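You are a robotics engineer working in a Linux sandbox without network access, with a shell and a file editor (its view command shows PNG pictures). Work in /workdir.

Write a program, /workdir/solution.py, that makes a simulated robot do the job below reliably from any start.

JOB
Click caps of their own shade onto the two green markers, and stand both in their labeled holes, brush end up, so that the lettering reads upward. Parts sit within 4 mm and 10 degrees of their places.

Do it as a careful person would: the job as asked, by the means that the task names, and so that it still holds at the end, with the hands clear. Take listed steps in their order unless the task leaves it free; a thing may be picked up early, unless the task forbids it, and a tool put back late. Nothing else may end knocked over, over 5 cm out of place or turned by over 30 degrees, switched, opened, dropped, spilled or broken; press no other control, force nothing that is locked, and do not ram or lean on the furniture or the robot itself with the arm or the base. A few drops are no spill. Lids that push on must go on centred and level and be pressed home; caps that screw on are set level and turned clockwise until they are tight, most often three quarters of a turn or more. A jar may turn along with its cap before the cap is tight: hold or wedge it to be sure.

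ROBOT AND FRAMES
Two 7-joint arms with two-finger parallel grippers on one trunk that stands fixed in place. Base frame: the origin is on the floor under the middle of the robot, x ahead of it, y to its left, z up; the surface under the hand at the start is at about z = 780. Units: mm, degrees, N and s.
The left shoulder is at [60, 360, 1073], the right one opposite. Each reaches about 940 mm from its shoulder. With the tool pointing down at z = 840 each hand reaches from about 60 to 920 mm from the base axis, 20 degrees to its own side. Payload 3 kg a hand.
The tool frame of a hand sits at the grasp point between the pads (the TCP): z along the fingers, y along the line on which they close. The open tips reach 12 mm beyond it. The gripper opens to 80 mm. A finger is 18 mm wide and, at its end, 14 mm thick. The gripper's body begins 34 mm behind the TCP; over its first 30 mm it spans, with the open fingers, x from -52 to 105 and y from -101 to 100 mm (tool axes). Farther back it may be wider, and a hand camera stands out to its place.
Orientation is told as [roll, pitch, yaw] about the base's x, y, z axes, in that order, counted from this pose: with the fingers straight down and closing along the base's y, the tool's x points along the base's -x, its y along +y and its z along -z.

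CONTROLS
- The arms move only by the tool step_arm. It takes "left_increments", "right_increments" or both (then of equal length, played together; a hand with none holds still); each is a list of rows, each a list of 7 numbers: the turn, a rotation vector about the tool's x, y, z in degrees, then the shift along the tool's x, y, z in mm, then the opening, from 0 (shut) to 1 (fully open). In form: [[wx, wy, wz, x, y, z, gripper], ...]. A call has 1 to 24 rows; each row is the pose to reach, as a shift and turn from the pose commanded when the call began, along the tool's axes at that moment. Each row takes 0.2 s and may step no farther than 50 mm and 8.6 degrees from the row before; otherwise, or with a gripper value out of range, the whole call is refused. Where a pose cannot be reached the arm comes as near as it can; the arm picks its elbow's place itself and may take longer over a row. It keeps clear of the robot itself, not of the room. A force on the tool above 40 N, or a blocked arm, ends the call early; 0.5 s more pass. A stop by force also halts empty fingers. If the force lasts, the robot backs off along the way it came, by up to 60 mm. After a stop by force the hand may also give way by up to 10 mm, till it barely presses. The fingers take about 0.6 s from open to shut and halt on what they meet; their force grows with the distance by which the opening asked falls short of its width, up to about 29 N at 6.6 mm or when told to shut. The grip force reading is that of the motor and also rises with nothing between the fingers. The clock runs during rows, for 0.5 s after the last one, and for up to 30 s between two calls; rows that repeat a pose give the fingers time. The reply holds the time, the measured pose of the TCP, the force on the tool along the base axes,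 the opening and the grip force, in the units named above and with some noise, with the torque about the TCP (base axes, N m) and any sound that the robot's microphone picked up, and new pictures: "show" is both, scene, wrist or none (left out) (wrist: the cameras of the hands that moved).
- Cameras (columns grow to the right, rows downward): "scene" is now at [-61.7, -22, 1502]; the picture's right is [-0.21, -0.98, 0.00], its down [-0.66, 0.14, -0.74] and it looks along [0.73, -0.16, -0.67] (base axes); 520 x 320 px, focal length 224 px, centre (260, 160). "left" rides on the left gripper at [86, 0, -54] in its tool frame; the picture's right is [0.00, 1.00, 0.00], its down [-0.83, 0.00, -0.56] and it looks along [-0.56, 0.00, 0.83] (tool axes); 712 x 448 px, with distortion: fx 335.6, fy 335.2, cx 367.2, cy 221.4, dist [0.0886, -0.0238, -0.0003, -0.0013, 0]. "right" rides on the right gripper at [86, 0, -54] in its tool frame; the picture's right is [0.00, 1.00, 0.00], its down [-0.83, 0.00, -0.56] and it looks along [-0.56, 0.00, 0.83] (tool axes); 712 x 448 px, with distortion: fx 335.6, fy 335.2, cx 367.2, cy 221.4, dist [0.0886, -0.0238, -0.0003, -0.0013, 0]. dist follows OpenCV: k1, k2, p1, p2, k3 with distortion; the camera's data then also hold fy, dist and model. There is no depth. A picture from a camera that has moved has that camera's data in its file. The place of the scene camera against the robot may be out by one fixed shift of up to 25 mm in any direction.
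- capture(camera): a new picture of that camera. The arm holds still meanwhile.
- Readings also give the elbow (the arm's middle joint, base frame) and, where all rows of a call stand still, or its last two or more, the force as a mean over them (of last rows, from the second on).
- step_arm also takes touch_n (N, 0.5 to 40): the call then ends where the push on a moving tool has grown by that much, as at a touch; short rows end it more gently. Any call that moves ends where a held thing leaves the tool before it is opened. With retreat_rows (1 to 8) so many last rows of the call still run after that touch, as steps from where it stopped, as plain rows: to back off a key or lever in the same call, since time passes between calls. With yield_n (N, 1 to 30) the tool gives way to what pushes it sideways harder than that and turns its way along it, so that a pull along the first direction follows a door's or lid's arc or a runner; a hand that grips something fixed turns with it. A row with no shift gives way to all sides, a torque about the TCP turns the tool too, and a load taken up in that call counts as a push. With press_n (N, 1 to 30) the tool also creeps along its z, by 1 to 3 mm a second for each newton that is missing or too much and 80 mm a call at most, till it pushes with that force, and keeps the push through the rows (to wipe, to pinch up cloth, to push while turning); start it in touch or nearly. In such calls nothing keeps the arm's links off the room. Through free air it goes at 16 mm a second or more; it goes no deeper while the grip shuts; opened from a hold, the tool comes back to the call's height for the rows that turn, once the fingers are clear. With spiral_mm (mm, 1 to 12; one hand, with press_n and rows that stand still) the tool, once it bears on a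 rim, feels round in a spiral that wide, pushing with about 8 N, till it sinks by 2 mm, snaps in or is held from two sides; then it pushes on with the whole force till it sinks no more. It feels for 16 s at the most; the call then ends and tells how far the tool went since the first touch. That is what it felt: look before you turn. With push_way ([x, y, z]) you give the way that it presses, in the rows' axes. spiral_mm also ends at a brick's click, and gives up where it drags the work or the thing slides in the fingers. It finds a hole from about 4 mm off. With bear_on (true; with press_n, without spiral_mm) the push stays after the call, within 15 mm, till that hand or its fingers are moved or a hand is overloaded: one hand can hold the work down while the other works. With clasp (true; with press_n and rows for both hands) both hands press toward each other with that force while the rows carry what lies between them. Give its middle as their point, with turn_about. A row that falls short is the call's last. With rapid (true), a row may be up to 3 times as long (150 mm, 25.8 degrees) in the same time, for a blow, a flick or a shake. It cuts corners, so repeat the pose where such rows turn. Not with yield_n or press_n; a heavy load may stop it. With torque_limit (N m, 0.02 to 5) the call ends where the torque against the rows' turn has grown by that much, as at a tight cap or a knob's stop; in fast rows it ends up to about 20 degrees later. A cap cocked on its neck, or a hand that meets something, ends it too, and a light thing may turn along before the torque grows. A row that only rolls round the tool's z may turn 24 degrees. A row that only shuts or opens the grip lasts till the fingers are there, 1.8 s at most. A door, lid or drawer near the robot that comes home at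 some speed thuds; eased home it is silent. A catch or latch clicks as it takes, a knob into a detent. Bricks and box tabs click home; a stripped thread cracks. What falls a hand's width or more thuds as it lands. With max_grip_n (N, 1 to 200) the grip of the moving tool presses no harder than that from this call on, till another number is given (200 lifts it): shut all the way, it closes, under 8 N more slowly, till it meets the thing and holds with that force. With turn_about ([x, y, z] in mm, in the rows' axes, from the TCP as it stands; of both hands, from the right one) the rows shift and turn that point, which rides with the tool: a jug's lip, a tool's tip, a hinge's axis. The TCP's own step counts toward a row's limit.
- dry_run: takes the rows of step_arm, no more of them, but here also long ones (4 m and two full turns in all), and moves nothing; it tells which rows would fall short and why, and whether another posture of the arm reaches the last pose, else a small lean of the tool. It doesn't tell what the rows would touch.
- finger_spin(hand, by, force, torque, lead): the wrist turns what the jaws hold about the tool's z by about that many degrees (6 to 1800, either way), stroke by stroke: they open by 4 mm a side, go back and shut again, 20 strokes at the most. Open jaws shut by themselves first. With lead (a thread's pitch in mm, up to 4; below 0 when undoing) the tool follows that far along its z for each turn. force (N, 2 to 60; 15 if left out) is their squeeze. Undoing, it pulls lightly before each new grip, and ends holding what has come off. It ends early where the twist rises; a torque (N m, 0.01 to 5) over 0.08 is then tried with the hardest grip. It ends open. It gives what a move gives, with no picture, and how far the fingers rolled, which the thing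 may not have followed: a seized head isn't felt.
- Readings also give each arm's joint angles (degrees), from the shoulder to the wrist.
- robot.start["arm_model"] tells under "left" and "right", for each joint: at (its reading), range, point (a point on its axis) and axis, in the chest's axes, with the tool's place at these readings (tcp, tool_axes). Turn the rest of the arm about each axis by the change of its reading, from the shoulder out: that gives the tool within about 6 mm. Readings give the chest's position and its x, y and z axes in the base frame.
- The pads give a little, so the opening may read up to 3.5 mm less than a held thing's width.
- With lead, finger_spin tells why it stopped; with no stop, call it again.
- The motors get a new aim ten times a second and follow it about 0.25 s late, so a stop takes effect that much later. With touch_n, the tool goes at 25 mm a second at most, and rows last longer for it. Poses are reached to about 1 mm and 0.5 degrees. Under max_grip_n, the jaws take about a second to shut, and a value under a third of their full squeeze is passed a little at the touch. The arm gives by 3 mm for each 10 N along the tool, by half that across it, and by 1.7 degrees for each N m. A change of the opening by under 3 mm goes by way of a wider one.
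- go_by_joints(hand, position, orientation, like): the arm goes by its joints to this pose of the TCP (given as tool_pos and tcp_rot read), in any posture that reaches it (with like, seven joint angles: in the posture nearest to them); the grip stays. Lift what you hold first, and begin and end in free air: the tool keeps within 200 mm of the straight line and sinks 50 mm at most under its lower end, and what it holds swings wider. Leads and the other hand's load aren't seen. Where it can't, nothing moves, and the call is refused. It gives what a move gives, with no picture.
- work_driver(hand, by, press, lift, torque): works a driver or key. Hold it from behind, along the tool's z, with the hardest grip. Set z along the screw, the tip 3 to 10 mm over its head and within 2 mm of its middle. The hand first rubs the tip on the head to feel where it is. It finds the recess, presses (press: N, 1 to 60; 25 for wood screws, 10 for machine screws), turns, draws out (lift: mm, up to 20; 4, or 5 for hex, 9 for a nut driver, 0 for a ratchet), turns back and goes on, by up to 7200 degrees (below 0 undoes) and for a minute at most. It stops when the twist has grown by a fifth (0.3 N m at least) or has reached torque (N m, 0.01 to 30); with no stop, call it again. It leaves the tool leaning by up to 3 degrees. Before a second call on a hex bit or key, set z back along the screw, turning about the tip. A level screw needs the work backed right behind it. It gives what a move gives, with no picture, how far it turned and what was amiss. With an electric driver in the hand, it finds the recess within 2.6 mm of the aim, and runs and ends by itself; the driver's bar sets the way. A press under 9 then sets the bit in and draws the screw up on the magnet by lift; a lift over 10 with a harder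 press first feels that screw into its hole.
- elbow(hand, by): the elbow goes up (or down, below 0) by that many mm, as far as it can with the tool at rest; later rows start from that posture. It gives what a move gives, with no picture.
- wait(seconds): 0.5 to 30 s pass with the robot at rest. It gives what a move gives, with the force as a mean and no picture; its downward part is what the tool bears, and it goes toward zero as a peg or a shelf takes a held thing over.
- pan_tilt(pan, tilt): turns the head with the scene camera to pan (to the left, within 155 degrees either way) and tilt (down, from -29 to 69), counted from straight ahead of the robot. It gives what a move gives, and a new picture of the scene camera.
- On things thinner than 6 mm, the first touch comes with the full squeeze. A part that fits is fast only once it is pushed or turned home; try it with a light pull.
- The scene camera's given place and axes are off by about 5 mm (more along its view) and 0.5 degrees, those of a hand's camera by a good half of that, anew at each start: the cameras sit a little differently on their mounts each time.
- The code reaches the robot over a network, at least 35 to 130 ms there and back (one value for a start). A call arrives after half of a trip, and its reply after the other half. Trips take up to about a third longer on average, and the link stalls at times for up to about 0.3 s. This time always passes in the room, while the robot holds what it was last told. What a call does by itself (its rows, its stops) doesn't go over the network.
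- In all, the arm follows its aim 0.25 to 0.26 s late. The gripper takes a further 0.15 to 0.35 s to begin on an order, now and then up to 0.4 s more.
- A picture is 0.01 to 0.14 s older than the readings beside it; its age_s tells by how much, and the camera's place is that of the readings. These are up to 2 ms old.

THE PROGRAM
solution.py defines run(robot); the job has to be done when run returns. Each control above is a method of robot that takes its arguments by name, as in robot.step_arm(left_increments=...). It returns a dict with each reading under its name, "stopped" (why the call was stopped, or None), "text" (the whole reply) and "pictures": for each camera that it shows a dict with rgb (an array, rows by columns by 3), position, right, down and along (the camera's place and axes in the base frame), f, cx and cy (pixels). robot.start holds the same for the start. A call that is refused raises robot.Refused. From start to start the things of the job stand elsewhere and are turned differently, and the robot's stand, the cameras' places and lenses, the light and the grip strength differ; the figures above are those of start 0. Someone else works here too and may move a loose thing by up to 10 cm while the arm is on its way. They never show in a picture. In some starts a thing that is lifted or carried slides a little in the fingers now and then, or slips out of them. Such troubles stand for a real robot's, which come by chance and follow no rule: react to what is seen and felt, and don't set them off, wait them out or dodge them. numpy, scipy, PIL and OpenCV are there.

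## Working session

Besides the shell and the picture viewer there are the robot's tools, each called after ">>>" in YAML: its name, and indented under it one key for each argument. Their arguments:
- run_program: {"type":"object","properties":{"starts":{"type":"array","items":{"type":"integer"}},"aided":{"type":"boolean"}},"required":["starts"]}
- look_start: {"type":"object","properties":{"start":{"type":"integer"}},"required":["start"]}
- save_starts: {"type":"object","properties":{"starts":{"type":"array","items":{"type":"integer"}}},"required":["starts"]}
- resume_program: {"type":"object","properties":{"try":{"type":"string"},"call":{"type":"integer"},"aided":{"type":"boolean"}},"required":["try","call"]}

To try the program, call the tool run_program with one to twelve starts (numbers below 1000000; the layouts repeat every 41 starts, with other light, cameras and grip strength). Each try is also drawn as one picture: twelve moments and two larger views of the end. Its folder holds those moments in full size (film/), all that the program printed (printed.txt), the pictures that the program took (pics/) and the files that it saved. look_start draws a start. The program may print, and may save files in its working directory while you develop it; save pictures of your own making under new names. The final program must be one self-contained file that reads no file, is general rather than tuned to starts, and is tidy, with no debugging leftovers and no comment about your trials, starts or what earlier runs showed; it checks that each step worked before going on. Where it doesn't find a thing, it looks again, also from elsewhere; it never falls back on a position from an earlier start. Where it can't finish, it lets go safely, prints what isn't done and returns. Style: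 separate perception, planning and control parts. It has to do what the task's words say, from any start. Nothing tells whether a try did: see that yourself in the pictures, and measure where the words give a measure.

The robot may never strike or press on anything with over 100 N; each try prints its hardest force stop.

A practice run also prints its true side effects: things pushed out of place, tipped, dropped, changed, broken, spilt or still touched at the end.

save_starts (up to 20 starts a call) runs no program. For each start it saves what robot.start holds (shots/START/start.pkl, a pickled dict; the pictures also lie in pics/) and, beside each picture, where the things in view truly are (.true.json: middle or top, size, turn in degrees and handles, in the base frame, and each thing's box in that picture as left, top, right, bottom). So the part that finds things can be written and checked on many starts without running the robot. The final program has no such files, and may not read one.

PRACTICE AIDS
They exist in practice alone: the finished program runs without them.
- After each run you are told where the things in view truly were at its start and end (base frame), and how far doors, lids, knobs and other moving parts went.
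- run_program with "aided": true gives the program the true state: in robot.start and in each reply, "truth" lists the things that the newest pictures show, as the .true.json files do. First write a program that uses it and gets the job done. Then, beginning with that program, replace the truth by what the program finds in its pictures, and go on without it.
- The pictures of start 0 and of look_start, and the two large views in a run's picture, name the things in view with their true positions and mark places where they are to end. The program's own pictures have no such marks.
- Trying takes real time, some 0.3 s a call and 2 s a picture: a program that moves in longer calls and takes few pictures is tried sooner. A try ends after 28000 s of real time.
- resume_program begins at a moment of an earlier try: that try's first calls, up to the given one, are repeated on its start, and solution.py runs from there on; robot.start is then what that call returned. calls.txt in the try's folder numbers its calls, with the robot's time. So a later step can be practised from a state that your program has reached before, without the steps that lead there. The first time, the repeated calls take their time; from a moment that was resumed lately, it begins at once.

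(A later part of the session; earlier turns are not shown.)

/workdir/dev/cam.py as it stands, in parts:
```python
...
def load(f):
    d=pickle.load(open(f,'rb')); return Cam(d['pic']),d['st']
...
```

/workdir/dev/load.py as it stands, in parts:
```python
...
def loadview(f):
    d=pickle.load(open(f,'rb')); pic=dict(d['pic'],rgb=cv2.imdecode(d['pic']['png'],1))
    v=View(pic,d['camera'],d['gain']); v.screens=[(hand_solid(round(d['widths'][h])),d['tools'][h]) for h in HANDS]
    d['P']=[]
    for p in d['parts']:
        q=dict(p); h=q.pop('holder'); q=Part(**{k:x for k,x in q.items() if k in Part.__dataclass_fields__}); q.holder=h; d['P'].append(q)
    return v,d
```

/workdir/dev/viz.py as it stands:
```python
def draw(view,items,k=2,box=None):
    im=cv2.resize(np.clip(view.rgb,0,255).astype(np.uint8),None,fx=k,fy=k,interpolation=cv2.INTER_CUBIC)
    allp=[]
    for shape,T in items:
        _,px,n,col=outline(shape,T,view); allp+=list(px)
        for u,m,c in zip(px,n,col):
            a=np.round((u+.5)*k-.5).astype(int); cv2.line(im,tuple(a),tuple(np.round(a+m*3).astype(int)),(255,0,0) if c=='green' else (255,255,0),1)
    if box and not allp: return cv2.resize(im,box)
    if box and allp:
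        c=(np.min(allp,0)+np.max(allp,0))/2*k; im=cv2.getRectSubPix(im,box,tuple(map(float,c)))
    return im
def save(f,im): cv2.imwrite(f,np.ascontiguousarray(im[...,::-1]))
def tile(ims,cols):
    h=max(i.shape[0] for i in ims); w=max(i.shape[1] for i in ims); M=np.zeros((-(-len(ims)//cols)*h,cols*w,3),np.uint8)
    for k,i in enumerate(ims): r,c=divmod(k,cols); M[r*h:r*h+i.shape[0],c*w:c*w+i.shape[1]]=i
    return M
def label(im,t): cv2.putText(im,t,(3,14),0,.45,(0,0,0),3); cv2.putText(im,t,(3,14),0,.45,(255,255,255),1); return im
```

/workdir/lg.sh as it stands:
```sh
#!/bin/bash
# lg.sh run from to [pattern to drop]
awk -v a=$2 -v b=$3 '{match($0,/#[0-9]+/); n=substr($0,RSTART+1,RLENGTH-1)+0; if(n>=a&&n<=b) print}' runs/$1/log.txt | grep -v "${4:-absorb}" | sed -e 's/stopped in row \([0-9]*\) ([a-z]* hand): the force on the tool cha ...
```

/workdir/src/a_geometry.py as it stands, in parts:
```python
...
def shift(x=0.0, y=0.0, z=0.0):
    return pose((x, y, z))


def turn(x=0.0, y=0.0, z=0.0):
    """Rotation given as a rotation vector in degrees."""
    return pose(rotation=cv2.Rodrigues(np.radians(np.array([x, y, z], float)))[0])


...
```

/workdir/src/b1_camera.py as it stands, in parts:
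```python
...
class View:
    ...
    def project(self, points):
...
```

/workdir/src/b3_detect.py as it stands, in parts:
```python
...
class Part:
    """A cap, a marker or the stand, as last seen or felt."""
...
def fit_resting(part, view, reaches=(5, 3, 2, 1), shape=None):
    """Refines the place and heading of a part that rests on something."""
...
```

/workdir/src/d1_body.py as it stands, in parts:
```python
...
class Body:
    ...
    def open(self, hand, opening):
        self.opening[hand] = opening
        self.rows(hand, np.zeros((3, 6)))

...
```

```bash
cd /workdir && ls shots | head -50 | tr '\n' ' '; ls shots/1 shots/1/pics; python3 - <<'E'
import json,glob
t=json.load(open(glob.glob('shots/1/pics/*scene*.true.json')[0]))
print(type(t)); 
for x in (t['things'] if isinstance(t,dict) else t): print(x)
E
```

```text
0 1 10 11 12 13 14 15 16 17 18 19 2 20 21 22 23 24 25 26 27 28 29 3 30 31 32 33 34 35 36 37 38 39 4 5 6 7 8 9 shots/1:
pics
start.pkl

shots/1/pics:
000_left.json
000_left.png
000_left.true.json
000_right.json
000_right.png
000_right.true.json
000_scene.json
000_scene.png
000_scene.true.json
<class 'dict'>
{'name': 'light green marker', 'centre': [586.0, -204.0, 790.0], 'size': [13.0, 13.0, 118.0], 'yaw': 166.0, 'tilt': 90, 'foot_top_z': [783.0, 797.0], 'box': [307, 165, 334, 173]}
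{'name': 'dark green marker', 'centre': [663.0, 141.0, 786.0], 'size': [13.0, 13.0, 118.0], 'yaw': -123.0, 'tilt': 90, 'foot_top_z': [780.0, 793.0], 'box': [232, 147, 249, 162]}
{'name': 'light green brush tip cap', 'centre': [640.0, 70.0, 787.0], 'size': [14.0, 13.0, 35.0], 'yaw': 54.0, 'tilt': 90, 'foot_top_z': [780.0, 793.0]}
{'name': 'light green fine tip cap', 'centre': [749.0, 174.0, 787.0], 'size': [14.0, 13.0, 35.0], 'yaw': 57.0, 'tilt': 90, 'foot_top_z': [780.0, 793.0]}
{'name': 'dark green brush tip cap', 'centre': [536.0, 152.0, 797.0], 'size': [14.0, 13.0, 35.0], 'yaw': -87.0, 'tilt': 0, 'foot_top_z': [780.0, 815.0]}
{'name': 'wooden marker stand', 'centre': [560.0, 262.0, 803.0], 'size': [80.0, 52.0, 46.0], 'yaw': -90.0, 'tilt': 0, 'foot_top_z': [780.0, 826.0], 'box': [197, 157, 220, 175]}
{'name': 'spray button', 'centre': [580.0, 525.0, 892.0], 'moves': 'slides', 'axis': [0.0, 0.0, -1.0], 'now': -0.0, 'shut_open': [0.0, 6.0]}
{'name': 'stamp scrubber', 'centre': [575.0, 390.0, 786.0], 'size': [130.0, 90.0, 12.0], 'yaw': -88.0, 'tilt': 0, 'foot_top_z': [780.0, 792.0], 'box': [163, 156, 198, 173]}
{'name': 'grid paper pad', 'centre': [592.0, -114.0, 782.0], 'size': [188.0, 189.0, 4.0], 'yaw': -83.0, 'tilt': 0, 'foot_top_z': [780.0, 784.0], 'box': [275, 153, 326, 187]}
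{'name': 'square punch lever', 'centre': [804.0, -350.0, 833.0], 'moves': 'turns', 'axis': [0.0, 1.0, 0.0], 'pivot': [758.0, -350.0, 820.0], 'now': -0.0, 'shut_open': [0.0, 20.0], 'box': [343, 122, 355, 142]}
{'name': 'turtle card strip', 'centre': [582.0, -82.0, 784.0], 'corners': [[678.0, -135.0, 784.0], [534.0, 16.0, 784.0], [486.0, -29.0, 784.0], [631.0, -181.0, 784.0]], 'top_z': 784.0, 'box': [268, 155, 313, 187]}
{'name': 'white card panel', 'centre': [598.0, -345.0, 780.0], 'corners': [[666.0, -390.0, 780.0], [663.0, -295.0, 780.0], [530.0, -300.0, 780.0], [533.0, -395.0, 780.0]], 'top_z': 780.0, 'box': [340, 160, 370, 184]}
{'name': 'dark green fine tip cap', 'centre': [598.0, 182.0, 787.0], 'size': [14.0, 13.0, 35.0], 'yaw': 57.0, 'tilt': 90, 'foot_top_z': [780.0, 794.0], 'box': [226, 159, 234, 167]}
{'name': 'stamp cleaner spray', 'centre': [580.0, 525.0, 830.0], 'size': [34.0, 34.0, 100.0], 'yaw': -90.0, 'tilt': 0, 'foot_top_z': [780.0, 880.0], 'box': [141, 144, 155, 165]}
{'name': 'turtle stamp case lid', 'centre': [839.0, -129.0, 794.0], 'handles': [[837.0, -194.0, 789.0]], 'moves': 'turns', 'axis': [-1.0, 0.04, 0.0], 'pivot': [842.0, -57.0, 787.0], 'now': -0.0, 'shut_open': [0.0, 178.0], 'box': [285, 119, 314, 145]}
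{'name': 'square punch', 'centre': [805.0, -350.0, 803.0], 'size': [56.0, 110.0, 46.0], 'yaw': -90.0, 'tilt': 0, 'foot_top_z': [780.0, 826.0], 'box': [338, 129, 357, 148]}
```

```bash
cd /workdir && cat > solution.py <<'E'
import numpy as np
def run(robot):
    def tr(r):
        t=r.get("truth"); t=t["things"] if isinstance(t,dict) else t
        return {x["name"][12:]:x["centre"] for x in t if x["name"].startswith("light green")}
    for k in range(22):
        r=robot.step_arm(left_increments=[[0,0,0,-1.5,0,0,0],[0,0,0,-3,0,0,0],[0,0,0,-3,0,0,0],[0,0,0,-3,0,0,0]])
        print(k, r["left_tool_pos"][2], r["left_contact_force"][2], r["right_contact_force"][2], r["left_grip_width"], r["stopped"], [l for l in r["text"].split("\n") if "heard" in l])
        if k%7==0: print(tr(robot.capture(camera="scene")))
    print(tr(robot.capture(camera="scene")))
E
```

```text
(no output)
```

>>> resume_program:
  try: "015_start1"
  call: 116
  aided: true

```text
start 1: the program ran to its end; ended at 276 s after 27 calls; force stops 0; side effects: marker light is still touched; marker light/cap is still touched; picture: runs/020_start1/film.png
truly, at the start (base frame, mm): light green marker middle [586.0, -204.0, 790.0], turned 166.0 degrees; dark green marker middle [663.0, 141.0, 786.0], turned -123.0 degrees; light green brush tip cap middle [640.0, 70.0, 787.0], turned 54.0 degrees; light green fine tip cap middle [749.0, 174.0, 787.0], turned 57.0 degrees; dark green brush tip cap middle [536.0, 152.0, 797.0], turned -87.0 degrees; wooden marker stand middle [560.0, 262.0, 803.0], turned -90.0 degrees; spray button middle [580.0, 525.0, 892.0], slid to -0.0 (shut 0.0, open 6.0); stamp scrubber middle [575.0, 390.0, 786.0], turned -88.0 degrees; grid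 paper pad middle [592.0, -114.0, 782.0], turned -83.0 degrees; square punch lever middle [804.0, -350.0, 833.0], turned to -0.0 degrees (shut 0.0, open 20.0); turtle card strip middle [582.0, -82.0, 784.0]; white card panel middle [598.0, -345.0, 780.0]; dark green fine tip cap middle [598.0, 182.0, 787.0], turned 57.0 degrees; stamp cleaner spray middle [580.0, 525.0, 830.0], turned -90.0 degrees; turtle stamp case lid middle [839.0, -129.0, 794.0], turned to -0.0 degrees (shut 0.0, open 178.0); square punch middle [805.0, -350.0, 803.0], turned -90.0 degrees
truly, at the end (base frame, mm): light green marker middle [451.0, -2.0, 1076.0], turned 0.0 degrees; dark green marker middle [437.0, 143.0, 787.0], turned -90.0 degrees; light green brush tip cap middle [450.0, -4.0, 936.0], turned 0.0 degrees; light green fine tip cap middle [749.0, 174.0, 787.0], turned 57.0 degrees; turtle card strip middle [582.0, -82.0, 784.0]; dark green fine tip cap middle [360.0, 143.0, 787.0], turned 90.0 degrees; grid paper pad middle [592.0, -114.0, 782.0], turned -83.0 degrees; wooden marker stand middle [560.0, 262.0, 803.0], turned -90.0 degrees; turtle stamp middle [794.0, 21.0, 789.0], turned -40.0 degrees; thanks stamp middle [695.0, 285.0, 789.0], turned -82.0 degrees; white card panel middle [598.0, -345.0, 780.0]; stamp scrubber middle [575.0, 390.0, 786.0], turned -88.0 degrees; turtle stamp case lid middle [839.0, -129.0, 794.0], turned to -0.0 degrees (shut 0.0, open 178.0); turtle stamp case middle [839.0, -124.0, 784.0], turned -92.0 degrees
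truly, parts that move: spray button slides from 0 (shut) to 6 (open) mm: -0 at the start, -0 to -0 on the way, -0 at the end; square punch lever turns from 0 (shut) to 20 (open) degrees: -0 at the start, -0 to -0 on the way, -0 at the end; turtle stamp case lid turns from 0 (shut) to 178 (open) degrees: -0 at the start, -0 to -0 on the way, -0 at the end
0 998.5 -4.4 4.8 12.9 None []
{'marker': [451.0, -3.0, 1077.0], 'brush tip cap': [450.0, -3.0, 999.0], 'fine tip cap': [749.0, 174.0, 787.0]}
1 995.0 -4.9 5.8 12.9 None []
2 992.1 -5.0 5.4 12.9 None []
3 989.6 -5.3 4.3 12.9 None []
4 985.9 -5.7 4.5 12.9 None []
5 983.9 -5.8 4.0 12.9 None []
6 980.3 -5.7 5.6 12.9 None []
7 977.7 -5.4 5.1 12.9 None []
{'marker': [451.0, -3.0, 1077.0], 'brush tip cap': [450.0, -3.0, 978.0], 'fine tip cap': [749.0, 174.0, 787.0]}
8 973.6 -4.3 4.9 12.9 None []
9 970.6 -5.7 5.1 12.9 None []
10 968.7 -3.9 3.9 12.9 None []
11 965.2 -5.2 4.4 12.9 None []
12 961.9 -3.7 4.1 12.9 None []
13 959.2 -4.2 4.4 12.9 None []
14 955.8 -3.4 3.9 12.9 None []
{'marker': [451.0, -3.0, 1077.0], 'brush tip cap': [450.0, -4.0, 956.0], 'fine tip cap': [749.0, 174.0, 787.0]}
15 954.3 1.8 -1.6 12.9 None []
16 953.4 8.8 -8.2 12.9 None []
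17 947.3 0.4 0.7 12.9 None ['heard: pop']
18 944.3 -0.7 -1.0 12.9 None []
19 941.6 0.0 -0.4 12.9 None []
20 938.6 -0.6 -0.2 12.9 None []
21 935.9 -0.3 0.0 12.9 None []
{'marker': [451.0, -2.0, 1076.0], 'brush tip cap': [450.0, -4.0, 936.0], 'fine tip cap': [749.0, 174.0, 787.0]}
{'marker': [451.0, -2.0, 1076.0], 'brush tip cap': [450.0, -4.0, 936.0], 'fine tip cap': [749.0, 174.0, 787.0]}
```

```bash
cd /workdir && ls runs/019_start3/*.pkl | xargs -n1 basename | tr '\n' ' '; echo; cat raw.py; python3 - <<'E'
import json,glob,numpy as np
for s in range(40):
    T={}
    for f in glob.glob(f'shots/{s}/pics/*.true.json'):
        for x in json.load(open(f))['things']: T[x['name']]=x
    try:
        S=np.array(T['wooden marker stand']['centre']);m=np.array(T['light green marker']['centre']);d=np.array(T['dark green marker']['centre'])
        b=np.array(T['light green brush tip cap']['centre']);f=np.array(T['light green fine tip cap']['centre'])
        print(s,'brush',(b-S)[:2],'fine',(f-S)[:2],'dist to light marker b/f',np.linalg.norm(b-m).round(),np.linalg.norm(f-m).round())
    except KeyError as e: print(s,'missing',e)
E
```

```text
v000_left_calibrate.pkl v000_right_calibrate.pkl v003_left_survey.pkl v006_right_survey.pkl v009_left_survey.pkl v012_right_survey.pkl v015_left_survey.pkl v018_right_survey.pkl v021_right_inspect.pkl v025_right_pick.pkl v036_left_inspect.pkl v043_left_pick.pkl v055_left_measure_loads.pkl v058_left_measure_loads.pkl v061_right_measure_loads.pkl v064_right_measure_loads.pkl v077_left_inspect.pkl v084_left_pick.pkl v107_left_measure_loads.pkl v110_left_measure_loads.pkl v113_right_measure_loads.pkl v116_right_measure_loads.pkl 
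exec(open('dev/load.py').read())
# raw.py out cols k run:tag ...
ims=[]
for a in sys.argv[4:]:
    run,tag=a.split(':'); f=glob.glob(f'runs/{run}/v{tag}*.pkl')[0]; v,d=loadview(f); k=float(sys.argv[3])
    ims.append(label(cv2.resize(np.clip(v.rgb,0,255).astype(np.uint8),None,fx=k,fy=k,interpolation=cv2.INTER_AREA if k<1 else cv2.INTER_CUBIC),f[5:-4]))
save(sys.argv[1],tile(ims,int(sys.argv[2])))
0 brush [  71. -186.] fine [64. 10.] dist to light marker b/f 279.0 470.0
1 brush [  80. -192.] fine [189. -88.] dist to light marker b/f 279.0 412.0
2 brush [ 150. -218.] fine [  22. -136.] dist to light marker b/f 280.0 319.0
3 brush [ 130. -221.] fine [179. -84.] dist to light marker b/f 279.0 420.0
4 brush [  95. -209.] fine [151. -73.] dist to light marker b/f 280.0 427.0
5 brush [ 163. -145.] fine [160. -65.] dist to light marker b/f 280.0 356.0
6 brush [ 152. -196.] fine [  29. -165.] dist to light marker b/f 280.0 263.0
7 brush [ 138. -181.] fine [182. -84.] dist to light marker b/f 280.0 387.0
8 brush [  39. -164.] fine [ 185. -104.] dist to light marker b/f 280.0 376.0
9 brush [  -5. -165.] fine [ 62. -23.] dist to light marker b/f 281.0 430.0
10 brush [  -1. -187.] fine [159. -62.] dist to light marker b/f 279.0 439.0
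11 brush [ 132. -169.] fine [104. -75.] dist to light marker b/f 280.0 368.0
12 brush [  24. -190.] fine [ 139. -168.] dist to light marker b/f 280.0 324.0
13 brush [ 169. -190.] fine [155. -99.] dist to light marker b/f 280.0 351.0
14 brush [ 121. -220.] fine [147. -62.] dist to light marker b/f 280.0 434.0
15 brush [  46. -152.] fine [144. -87.] dist to light marker b/f 280.0 365.0
16 brush [ 128. -177.] fine [156. -55.] dist to light marker b/f 280.0 398.0
17 brush [ 140. -199.] fine [143. -77.] dist to light marker b/f 279.0 383.0
18 brush [  78. -192.] fine [172. -99.] dist to light marker b/f 279.0 396.0
19 brush [  82. -180.] fine [ 73. -36.] dist to light marker b/f 279.0 413.0
20 brush [ 159. -201.] fine [ 92. -42.] dist to light marker b/f 280.0 409.0
21 brush [ 128. -177.] fine [135. -87.] dist to light marker b/f 280.0 362.0
22 brush [  89. -186.] fine [ 160. -105.] dist to light marker b/f 280.0 374.0
23 brush [ 128. -180.] fine [117. -61.] dist to light marker b/f 280.0 377.0
24 brush [  34. -197.] fine [146. -53.] dist to light marker b/f 280.0 454.0
25 brush [  35. -156.] fine [ 163. -118.] dist to light marker b/f 279.0 343.0
26 brush [ 144. -212.] fine [147. -87.] dist to light marker b/f 280.0 396.0
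27 brush [  67. -179.] fine [ 123. -175.] dist to light marker b/f 280.0 295.0
28 brush [  71. -179.] fine [161. -60.] dist to light marker b/f 280.0 417.0
29 brush [ 138. -190.] fine [141. -69.] dist to light marker b/f 280.0 395.0
30 brush [ 181. -142.] fine [157. -58.] dist to light marker b/f 280.0 335.0
31 brush [  56. -172.] fine [178. -45.] dist to light marker b/f 280.0 433.0
32 brush [  46. -152.] fine [161. -79.] dist to light marker b/f 280.0 381.0
33 brush [ 137. -181.] fine [ 185. -110.] dist to light marker b/f 281.0 365.0
34 brush [ 160. -149.] fine [ 92. -43.] dist to light marker b/f 280.0 351.0
35 brush [ 123. -214.] fine [143. -57.] dist to light marker b/f 280.0 432.0
36 brush [  71. -185.] fine [142. -65.] dist to light marker b/f 279.0 417.0
37 brush [ 127. -166.] fine [  19. -136.] dist to light marker b/f 279.0 299.0
38 brush [ 163. -145.] fine [157. -53.] dist to light marker b/f 280.0 366.0
39 brush [ 152. -206.] fine [132. -53.] dist to light marker b/f 281.0 415.0
```

```bash
cd /workdir && cat dev/load.py; cat t_crop2.py; OMP_NUM_THREADS=1 python3 - <<'E'
import sys
exec(open('dev/load.py').read())
ims=[]
for run,tags in (('019_start3',['036','043','061','064','077','084','113','116']),):
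    for tag in tags:
        f=glob.glob(f'runs/{run}/v{tag}*.pkl')[0]; v,d=loadview(f)
        caps=[p for p in d['parts'] if p['kind']=='cap' and p['shade']=='light']
        held=[p for p in caps if p['holder']]
        c=held[0] if held else min(caps,key=lambda p:np.linalg.norm(v.project(p['pose'][:3,3])-[356,224]))
        u=v.project(c['pose'][:3,3]).astype(int)
        im=np.pad(np.clip(v.rgb,0,255).astype(np.uint8),((100,100),(100,100),(0,0)))[u[1]+100-65:u[1]+100+65,u[0]+100-65:u[0]+100+65]
        ims.append(label(cv2.resize(im,None,fx=3,fy=3,interpolation=cv2.INTER_CUBIC),f[-28:-4]))
save('caps2',tile(ims,4))
E
ls v | tail -3
```

```text
import pickle,json,time,glob,sys
exec(''.join(open(f).read() for f in sorted(glob.glob('src/*.py'))+['dev/viz.py']))
np.set_printoptions(precision=1,suppress=True,linewidth=200)
cal=pickle.load(open('cal.pkl','rb'))
def truth(s):
    T={}
    for c in ['scene','left','right']:
        for t in json.load(open(f'shots/{s}/pics/000_{c}.true.json'))['things']: T[t['name']]=t
    return T
def startview(s,h):
    st=pickle.load(open(f'shots/{s}/start.pkl','rb'))
    T=tool_pose(st[h+'_tool_pos'],st[h+'_tcp_rot']); M,g=cal[s,h]
    v=View(st['pictures'][h],T@M,g); v.screens=[(hand_solid(80),T)]; return v
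def true_parts(T):
    P=[]
    for n,t in T.items():
        sh=n.split()[0]
        if n.endswith('green marker'): P.append(Part('marker',shift(*t['centre'])@turn(z=t['yaw']+90)@shift(-15),{-1} if sh=='dark' else set(),shade=sh))
        elif n.endswith('tip cap') and n!='dark green fine tip cap':
            P.append(Part('cap',shift(*t['centre'])@(turn(z=t['yaw']-90) if t['tilt']>45 else turn(z=t['yaw'])@turn(y=90)),shade=sh))
        elif n=='wooden marker stand': P.append(Part('stand',shift(*t['centre'])@shift(z=23)@turn(z=t['yaw']+180),shade='dark'))
    return P
def loadview(f):
    d=pickle.load(open(f,'rb')); pic=dict(d['pic'],rgb=cv2.imdecode(d['pic']['png'],1))
    v=View(pic,d['camera'],d['gain']); v.screens=[(hand_solid(round(d['widths'][h])),d['tools'][h]) for h in HANDS]
    d['P']=[]
    for p in d['parts']:
        q=dict(p); h=q.pop('holder'); q=Part(**{k:x for k,x in q.items() if k in Part.__dataclass_fields__}); q.holder=h; d['P'].append(q)
    return v,d
exec(open('t_views.py').read().split("if __name__")[0])
ims=[]
for a in sys.argv[2:]:
    run,tag,sh=a.split(':'); run=glob.glob(f'runs/{run}')[0] if '_' in run else f'runs/012_start{run}'
    f=glob.glob(f'{run}/v{tag}*.pkl')[0]; v,d=loadview(f)
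    ts=[fit_resting(p,v) for p in alltruth(run) if p.kind[0]==sh[1].lower() and p.shade[0]==sh[0] and in_sight(p,v)>0.5]
    t=min(ts,key=lambda p:p.score)
    k=1.6 if t.kind=='marker' else 2.2; k*=1.6/t.sharpness
    v2=copy.copy(v); v2.rgb=np.dstack([v.likeness["teal"]*0,v.likeness['green']*255,v.likeness['teal']*255])
    ims+=[label(draw(v,[(t.shape,t.pose)],k,(330,240)),a+f' {t.score:.2f}'),draw(v2,[(t.shape,t.pose)],k,(330,240))]
save(sys.argv[1],tile(ims,4))
m.png
p0.txt
p1.txtTraceback (most recent call last):
  File "<stdin>", line 13, in <module>
  File "<string>", line 1697, in save
cv2.error: OpenCV(4.12.0) /io/opencv/modules/imgcodecs/src/loadsave.cpp:1051: error: (-2:Unspecified error) could not find a writer for the specified extension in function 'imwrite_'
```

```bash
cd /workdir && tail -5 dev/viz.py; cat > t_capcrop.py <<'E'
import sys
exec(open('dev/load.py').read())
ims=[]
run=sys.argv[2]
for tag in sys.argv[3:]:
        f=glob.glob(f'runs/{run}/v{tag}*.pkl')[0]; v,d=loadview(f)
        caps=[p for p in d['parts'] if p['kind']=='cap' and p['shade']=='light']
        held=[p for p in caps if p['holder']]
        c=held[0] if held else min(caps,key=lambda p:np.linalg.norm(v.project(p['pose'][:3,3])-[356,224]))
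        u=v.project(c['pose'][:3,3]).astype(int)
        im=np.pad(np.clip(v.rgb,0,255).astype(np.uint8),((100,100),(100,100),(0,0)))[u[1]+100-65:u[1]+100+65,u[0]+100-65:u[0]+100+65]
        ims.append(label(cv2.resize(im,None,fx=2.5,fy=2.5,interpolation=cv2.INTER_CUBIC),f[-28:-4]))
save(sys.argv[1],tile(ims,4))
E
OMP_NUM_THREADS=1 python3 t_capcrop.py v/caps2.png 019_start3 036 043 061 064 077 084 113 116
```

```text
def tile(ims,cols):
    h=max(i.shape[0] for i in ims); w=max(i.shape[1] for i in ims); M=np.zeros((-(-len(ims)//cols)*h,cols*w,3),np.uint8)
    for k,i in enumerate(ims): r,c=divmod(k,cols); M[r*h:r*h+i.shape[0],c*w:c*w+i.shape[1]]=i
    return M
def label(im,t): cv2.putText(im,t,(3,14),0,.45,(0,0,0),3); cv2.putText(im,t,(3,14),0,.45,(255,255,255),1); return im
```

View /workdir/v/caps2.png

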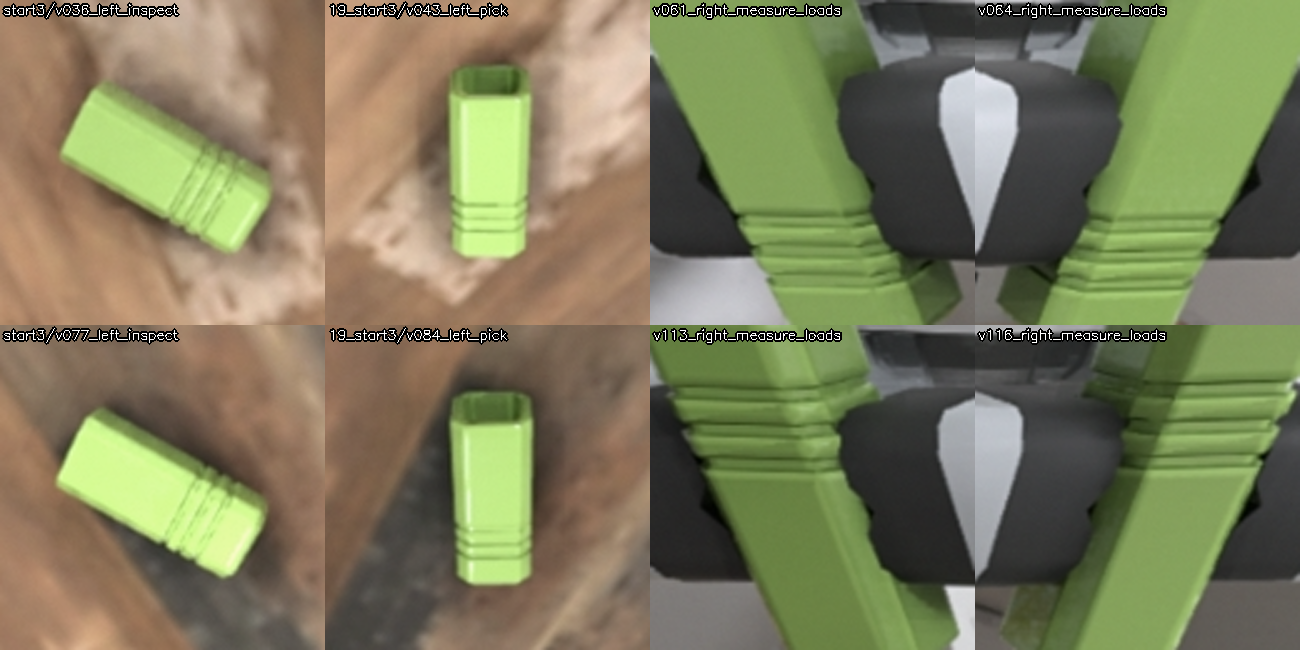

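```bash
cd /workdir && ./lg.sh 015_start16 45 130; echo ------; ./lg.sh 019_start44 28 70; cat runs/019_start44/printed.txt | tail; ls runs/019_start44
```

```text
[136s #50] step_arm right [580.9, 44.3, 813.0] F [0.3, -0.4, -0.6] w 31.6
[136s #50] slide right err [ 0.9 -0.2 0. ] [-0.2 -0. -0.3] other [519.6 420.1 999.8] [ 0.3 -0.1 0. ]
[138s #51] step_arm right [580.4, 44.8, 807.7] F [0.2, 0.3, 0.8] w 31.6
[138s #51] slide right err [0.4 0.3 0.7] [-0.2 -0. -0.3] other [519.7 420. 999.8] [ 0.6 -0.3 -0.6]
[141s #53] picked <dark cap [579.4 43.9 872.9] h51 up-1.00 c[] s0.96 l0.76 grip[ 0.2 0. 10.2] a90.2 b0.0> 13.1
[141s #53] click left
[171s #70] fit_held dark marker [17. 0. 7.7] a-179.9 b0.0 -> s0.78 [16.5 0.6 7.6] a-179.9 b-0.2>
[171s #70] fit_held dark cap [ 0.2 0. 10.2] a90.2 b0.0 -> s0.95 [ 0.9 0.1 10.2] a90.6 b0.0>
[171s #70] measured <dark marker [500.1 0.2 998.1] h-65 up1.00 c[-1] s0.93 l1.67 grip[16.5 0.6 7.6] a-179.9 b-0.2> <dark cap [ 496.6 -3.5 1166.1] h67 up-1.00 c[] s0.96 l0.76 grip[ 0.9 0.1 10.2] a90.6 b0.0>
[177s #72] step_arm right [503.4, 2.9, 1087.4] F [0.0, 0.1, 1.5] w 13.1 TOUCH []
[177s #72] slide right err [ 3. 2. 12.6] [ 0.1 -0.2 0. ] other [ 500. 8.5 1012.9] [-0.8 -0.7 -1.1]
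[180s #74] !! SETBACK in click the cap did not click on
[180s #74] click left
[197s #85] step_arm right [603.0, -87.7, 974.6] F [0.2, -0.8, -0.1] w 0.2 stopped in row 10 (right hand): the held thing left the tool; the commanded pose is now the measured one ['heard: thud']
[197s #85] !! SETBACK in measure_loads something slipped out of the right hand
[205s #90] pick right <dark cap [578.3 -57.1 786.8] h99 c[] s0.64 l0.00>
[214s #93] !! SETBACK in inspect the cap is no longer where it was
[229s #99] pick right <dark cap [573.6 -88.2 786.8] h76 c[] s0.72 l0.00>
[295s #129] !! SETBACK in inspect can't make out the cap
------
[75s #28] step_arm right [528.2, -218.1, 796.1] F [-0.4, -0.5, 0.4] w 31.3 TOUCH []
[75s #28] slide right err [ 0.4 -0.3 1.9] [ 0. -0.1 -0.1] other [470. 419.1 999.9] [ 0.6 -0.1 -0.1]
[79s #31] picked <light marker [ 527.7 -218.6 860.2] h-130 c[] s0.81 l0.62 grip[0.1 0. 9.2] a-0.1 b0.0> 12.5
[79s #31] pick left <light cap [688.8 -7.1 786.8] h116 c[] s0.91 l0.00>
[87s #36] inspected <light cap [690.2 -9. 786.8] h-63 c[] s0.96 l0.81>
[106s #44] step_arm left [689.2, -7.9, 799.1] F [-0.2, -0.1, 0.0] w 31.8
[106s #44] slide left err [-0.3 0.6 -0.4] [-0.1 -0. -0. ] other [ 469.4 -420.1 999.9] [-0.6 0.5 0. ]
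[108s #45] step_arm left [689.8, -8.1, 794.0] F [0.1, 0.1, -0.2] w 31.8
[108s #45] slide left err [0.3 0.4 0.5] [-0.1 -0. -0. ] other [ 469.4 -420.1 999.9] [-0.1 0.8 -0.1]
[111s #47] picked <light cap [690.5 -8.5 861. ] h-64 c[] s0.76 l0.81 grip[0.2 0. 7.3] a0.1 b0.0> 13.4
[111s #47] click right
[116s #49] go_by_joints left [615.0, 190.3, 985.0] F [-0.9, -0.3, 0.3] w 0.0 stopped (left hand): the held thing left the tool; the commanded pose is now the measured one ['heard: thud']
[116s #49] !! SETBACK in click something slipped out of the left hand
           ~~~~~~~~~~~~~~~^^^^^^^^^^^^^^^^^
  File "solution.py", line 1307, in swing
    reply = self.call("go_by_joints", hand=hand, position=T[:3, 3].tolist(),
                      orientation=tool_angles(T).tolist(), like=joints.tolist())
  File "solution.py", line 1720, in call
    try: r = _call(self, control, **k)
             ~~~~~^^^^^^^^^^^^^^^^^^^^
  File "solution.py", line 1239, in call
    raise Setback(f"something slipped out of the {lost[0]} hand")
<run_path>.Setback: something slipped out of the left hand
calls.txt
film
film.png
log.txt
pics
printed.txt
solution.py
v000_left_calibrate.pkl
v000_right_calibrate.pkl
v003_left_survey.pkl
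v006_right_survey.pkl
v009_left_survey.pkl
v012_right_survey.pkl
v015_left_survey.pkl
v018_right_survey.pkl
v021_right_inspect.pkl
v025_right_pick.pkl
v036_left_inspect.pkl
v042_left_pick.pkl
```

```bash
cd /workdir && ls runs/015_start16/*.pkl | xargs -n1 basename | tr '\n' ' '; ./lg.sh 015_start16 86 130 zzzz | cut -c1-330 | head -20; OMP_NUM_THREADS=1 python3 raw.py v/r.png 2 0.9 015_start16:090 015_start16:093 015_start16:103 015_start16:107
```

```text
v000_left_calibrate.pkl v000_right_calibrate.pkl v003_left_survey.pkl v006_right_survey.pkl v009_left_survey.pkl v012_right_survey.pkl v015_left_survey.pkl v018_right_survey.pkl v021_left_survey.pkl v024_right_survey.pkl v027_left_survey.pkl v030_left_inspect.pkl v034_left_pick.pkl v044_right_inspect.pkl v048_right_pick.pkl v060_right_measure_loads.pkl v063_right_measure_loads.pkl v066_left_measure_loads.pkl v069_left_measure_loads.pkl v077_right_measure_loads.pkl v080_right_measure_loads.pkl v083_left_measure_loads.pkl v090_right_survey.pkl v093_right_inspect.pkl v096_right_survey.pkl v099_left_survey.pkl v103_right_inspect.pkl v108_right_inspect.pkl v113_right_inspect.pkl v117_right_inspect.pkl v121_right_inspect.pkl v125_right_inspect.pkl v129_right_inspect.pkl v133_right_survey.pkl v136_right_inspect.pkl v141_right_inspect.pkl v145_right_inspect.pkl v149_left_lay_down.pkl [205s #90] absorb v090_right_survey <dark stand [610.3 161.7 826. ] h90 c[] s0.98 l0.00> <dark cap [578.3 -57.1 786.8] h99 c[] s0.64 l0.00> missing []
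[205s #90] pick right <dark cap [578.3 -57.1 786.8] h99 c[] s0.64 l0.00>
[214s #93] absorb v093_right_inspect missing ['a dark green cap']
[214s #93] !! SETBACK in inspect the cap is no longer where it was
[220s #96] absorb v096_right_survey <light marker [ 584.6 -230.7 787.5] h52 c[] s0.86 l0.00> <light cap [738.2 -17. 786.8] h117 c[] s0.93 l0.00> missing ['a dark green cap']
[229s #99] absorb v099_left_survey <light cap [766.8 106.7 786.8] h159 c[] s0.98 l0.00> <dark cap [573.6 -88.2 786.8] h76 c[] s0.72 l0.00> missing []
[229s #99] pick right <dark cap [573.6 -88.2 786.8] h76 c[] s0.72 l0.00>
[240s #103] absorb v103_right_inspect <dark cap [575.3 -70.4 797.5] h33 up-1.00 c[] s0.69 l0.00> missing []
[251s #108] absorb v108_right_inspect <light marker [ 581.4 -232.6 787.5] h51 c[] s0.62 l0.00> <dark cap [568.9 -74. 797.5] h13 up-1.00 c[] s0.65 l0.00> missing []
[262s #113] absorb v113_right_inspect <dark cap [579. -69.2 797.5] h40 up-1.00 c[] s0.63 l0.84> missing []
[269s #117] absorb v117_right_inspect <dark stand [611. 161.1 826. ] h90 c[] s0.92 l0.00> missing []
[278s #121] absorb v121_right_inspect missing []
[287s #125] absorb v125_right_inspect missing []
[295s #129] absorb v129_right_inspect <light marker [ 581.3 -232.2 787.5] h51 c[] s0.59 l0.00> <dark cap [562.2 -78.8 786.8] h24 c[] s0.60 l0.00> missing []
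[295s #129] !! SETBACK in inspect can't make out the capTraceback (most recent call last):
  File "/workdir/raw.py", line 5, in <module>
    run,tag=a.split(':'); f=glob.glob(f'runs/{run}/v{tag}*.pkl')[0]; v,d=loadview(f); k=float(sys.argv[3])
                            ~~~~~~~~~~~~~~~~~~~~~~~~~~~~~~~~~~~~^^^
IndexError: list index out of range
```

```bash
cd /workdir && OMP_NUM_THREADS=1 python3 raw.py v/r.png 2 0.9 015_start16:090 015_start16:103 015_start16:108 015_start16:113
```

```text
(no output)
```

View /workdir/v/r.png

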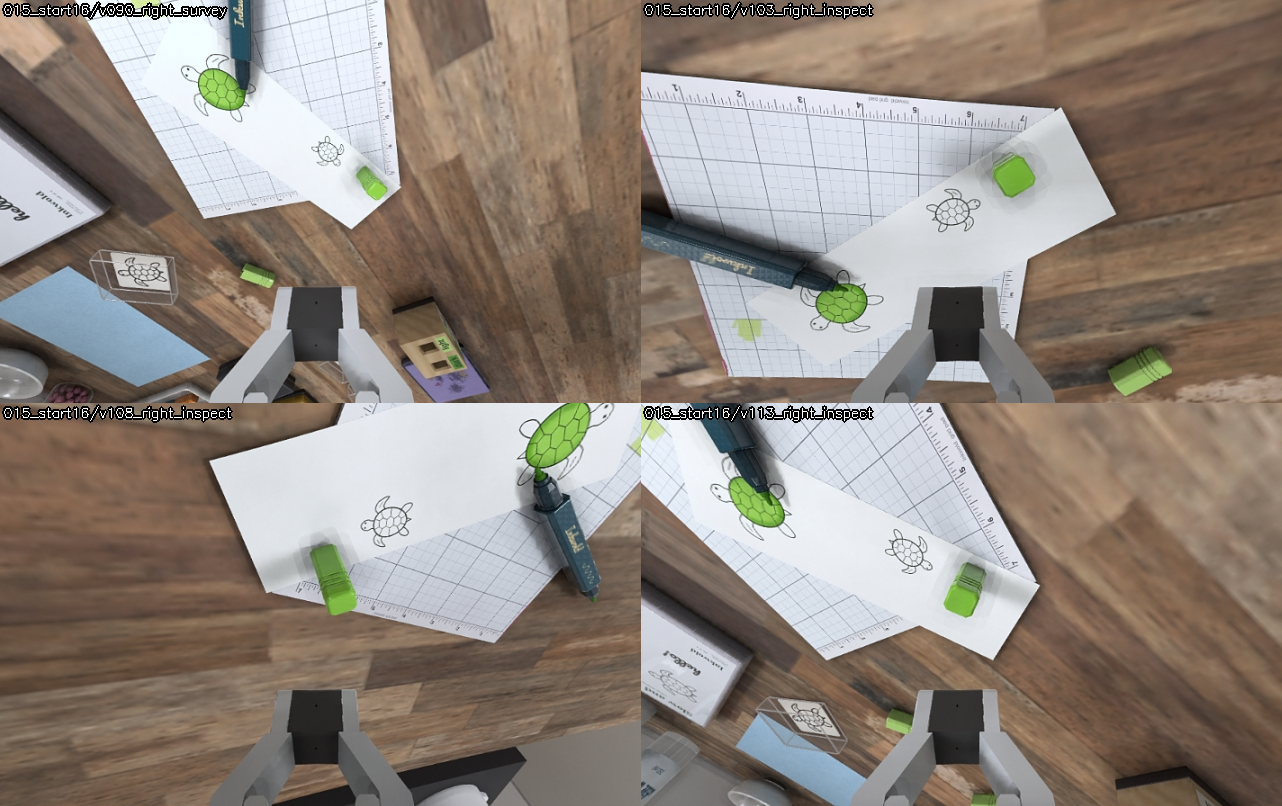

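```bash
cd /workdir && cat > t_x.py <<'E'
exec(open('dev/load.py').read())
V=[loadview(glob.glob(f'runs/015_start16/v{t}*.pkl')[0]) for t in '090 099 103 108 113 117 121 125 129'.split()]
for v,d in V:
    t=d['truth']; t=t['things'] if isinstance(t,dict) else t
    print([ (x['centre'],x['yaw'],x['tilt']) for x in t if x['name']=='dark green brush tip cap'],end=' ')
    for z in (797.5,802.5,808):
        fits=[fit_resting(Part('cap',shift(575,-71,z)@turn(z=a)@turn(y=90)),v,(6,3,1.5,1)) for a in (0,30,60)]
        f=max(fits,key=lambda p:p.score); print(f.position,round(f.score,2),end=' | ')
    print()
E
OMP_NUM_THREADS=1 python3 t_x.py
```

```text
[([575.0, -71.0, 803.0], -71.0, 13)] [577.4 -67.4 797.5] 0.28 | [576.1 -70.2 802.5] 0.28 | [574.  -73.8 808. ] 0.29 | 
[([575.0, -71.0, 803.0], -71.0, 13)] [575.3 -77.5 797.5] 0.42 | [574.  -71.4 802.5] 0.4 | [573.8 -64.7 808. ] 0.42 | 
[([575.0, -71.0, 803.0], -71.0, 13)] [574.8 -70.5 797.5] 0.68 | [572.5 -70.8 802.5] 0.65 | [576.7 -70.4 808. ] 0.57 | 
[([575.0, -71.0, 803.0], -71.0, 13)] [574.5 -71.7 797.5] 0.65 | [576.4 -70.  802.5] 0.62 | [576.7 -69.3 808. ] 0.59 | 
[([575.0, -71.0, 803.0], -71.0, 13)] [577.2 -69.7 797.5] 0.71 | [572.8 -70.7 802.5] 0.68 | [576.  -69.9 808. ] 0.6 | 
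[([575.0, -71.0, 803.0], -71.0, 13)] [575.9 -69.3 797.5] 0.43 | [572.8 -71.5 802.5] 0.45 | [570.3 -73.8 808. ] 0.47 | 
[([575.0, -71.0, 803.0], -71.0, 13)] [573.7 -68.4 797.5] 0.45 | [574.2 -70.1 802.5] 0.49 | [576.5 -73.1 808. ] 0.53 | 
[([575.0, -71.0, 803.0], -71.0, 13)] [576.3 -74.2 797.5] 0.35 | [573.4 -71.1 802.5] 0.41 | [570.8 -67.4 808. ] 0.38 | 
[([575.0, -71.0, 803.0], -71.0, 13)] [574.5 -72.  797.5] 0.54 | [576.2 -69.7 802.5] 0.47 | [577.9 -68.2 808. ] 0.47 | 
```

```bash
cd /workdir && cat t_truth.py; OMP_NUM_THREADS=1 python3 t_truth.py 015_start16 56 84 "dark green"; sed -n 66,80p runs/015_start16/calls.txt; grep -n "def push_home" -A14 runs/015_start16/solution.py; grep -n "def slide" -A18 runs/015_start16/solution.py | head -24; grep -n "self.measure_loads" -A8 runs/015_start16/solution.py; ./lg.sh 015_start16 74 85
```

```text
import pickle,glob,sys,os
run,a,b=sys.argv[1],int(sys.argv[2]),int(sys.argv[3]); key=sys.argv[4]
for f in sorted(glob.glob(f'runs/{run}/v*.pkl')):
    n=int(os.path.basename(f)[1:4])
    if a<=n<=b:
        t=pickle.load(open(f,'rb'))['truth']; t=t['things'] if isinstance(t,dict) else t
        print(os.path.basename(f)[1:-4],[(x['name'].replace('green ','').replace('tip ',''),[int(c) for c in x['centre']],x.get('tilt')) for x in t if key in x['name']])
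060_right_measure_loads [('dark marker', [500, 0, 1013], 0), ('dark brush cap', [400, 8, 1080], 0), ('dark fine cap', [500, 0, 936], 180)]
063_right_measure_loads [('dark marker', [500, 0, 1013], 0), ('dark brush cap', [611, 5, 1077], 0), ('dark fine cap', [500, 0, 936], 180)]
066_left_measure_loads [('dark marker', [500, 0, 1013], 0), ('dark brush cap', [396, -56, 1014], 0), ('dark fine cap', [500, 0, 936], 180)]
069_left_measure_loads [('dark marker', [500, 0, 1013], 0), ('dark brush cap', [604, -59, 1011], 0), ('dark fine cap', [500, 0, 936], 180)]
077_right_measure_loads [('dark marker', [499, 0, 1011], 0), ('dark brush cap', [402, 9, 1079], 0), ('dark fine cap', [498, 1, 934], 180)]
080_right_measure_loads [('dark marker', [499, 0, 1011], 0), ('dark brush cap', [611, 5, 1079], 0), ('dark fine cap', [499, 1, 935], 180)]
083_left_measure_loads [('dark marker', [499, 0, 1011], 0), ('dark brush cap', [394, -56, 1013], 0), ('dark fine cap', [498, 1, 934], 180)]
66 164.8 s capture
67 167.0 s step_arm
68 169.2 s step_arm
69 169.2 s capture
70 171.4 s step_arm
71 174.1 s step_arm
72 177.4 s step_arm
73 178.3 s step_arm
74 179.7 s step_arm
75 182.6 s step_arm
76 184.4 s step_arm
77 184.4 s capture
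78 186.2 s step_arm
79 188.0 s step_arm
80 188.1 s capture
1616:    def push_home(self, hand, home, axis):
1617-        """Pushes the cap along its axis; returns whether it has clicked on and holds."""
1618-        body = self.body
1619-        clicked = False
1620-        for depth, step, limit in ((-5, 2, 6), (2, 0.5, 9), (8, 0.5, 9)):
1621-            stopped = body.slide(hand, shift(*depth * axis) @ home, step, touch_n=limit)
1622-            clicked |= "snap" in body.state["text"]
1623-            if stopped or clicked:
1624-                break
1625-        return clicked
1626-
1627-    # ---- standing a marker in its hole
1628-
1629-    def stand_up(self, hand):
1630-        body, watcher, marker = self.body, OTHER[hand], self.body.load[hand]
1280:    def slide(self, hand, goal, step=30.0, **options):
1281-        """Moves straight toward a pose, step mm a row; returns whether something stopped the hand."""
1282-        while True:
1283-            start = self.aim[hand]
1284-            D = inverse(start) @ goal
1285-            way = np.r_[rotation_vector(D[:3, :3]), D[:3, 3]]
1286-            count = int(max(np.linalg.norm(way[:3]) / 7, np.linalg.norm(way[3:]) / step)) + 1
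1287-            shares = np.minimum(np.arange(1, count + 2) / count, 1)[:24]
1288-            self.aim[hand] = between(start, goal, shares[-1])
1289-            stopped = self.rows(hand, shares[:, None] * way, **options)["stopped"]
1290-            if stopped and "row's line" in stopped:
1291-                gone = carry(inverse(start), self.tool(hand)[:3, 3])
1292-                self.aim[hand] = between(start, goal, np.clip(gone @ way[3:] / (way[3:] @ way[3:] + 1e-9), 0, 1))
1293-            if stopped or shares[-1] == 1 or "out of reach" in self.state["text"]:
1294-                return bool(stopped)
1295-
1296-    def move(self, hand, goal, step=30.0):
1297-        """Moves through free air to a pose, and makes sure of it."""
1298-        if max(gap(self.aim[hand], goal)) > 0.01 and self.slide(hand, goal, step):
--
1754:def slide(self, hand, goal, step=30.0, **o):
1755-    r = _slide(self, hand, goal, step, **o); T = self.tool(hand)
1756-    if VERBOSE[0] or o: L("      slide", hand, "err", (T - goal)[:3, 3], rotation_vector(T[:3, :3] @ goal[:3, :3].T), "other", self.tool(OTHER[hand])[:3, 3], self.force(OTHER[hand]))
1757-    return r
1587:        self.measure_loads(holder, moving.path[0], showings)
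1588-        home = marker.pose @ seated @ inverse(cap.grip)
1589-        axis = (home @ cap.grip)[:3, 0]
1590-        body.move(capper, shift(*-READY * axis) @ home, 15)
1591-        if not self.push_home(capper, home, axis):
1592-            body.move(capper, shift(*-READY * axis) @ home)
1593-            body.move(capper, moving.path[0])
1594-            raise Setback("the cap did not click on")
1595-        self.world.parts.remove(body.unload(capper))
[180s #74] !! SETBACK in click the cap did not click on
[180s #74] click left
[197s #85] step_arm right [603.0, -87.7, 974.6] F [0.2, -0.8, -0.1] w 0.2 stopped in row 10 (right hand): the held thing left the tool; the commanded pose is now the measured one ['heard: thud']
[197s #85] !! SETBACK in measure_loads something slipped out of the right hand
```

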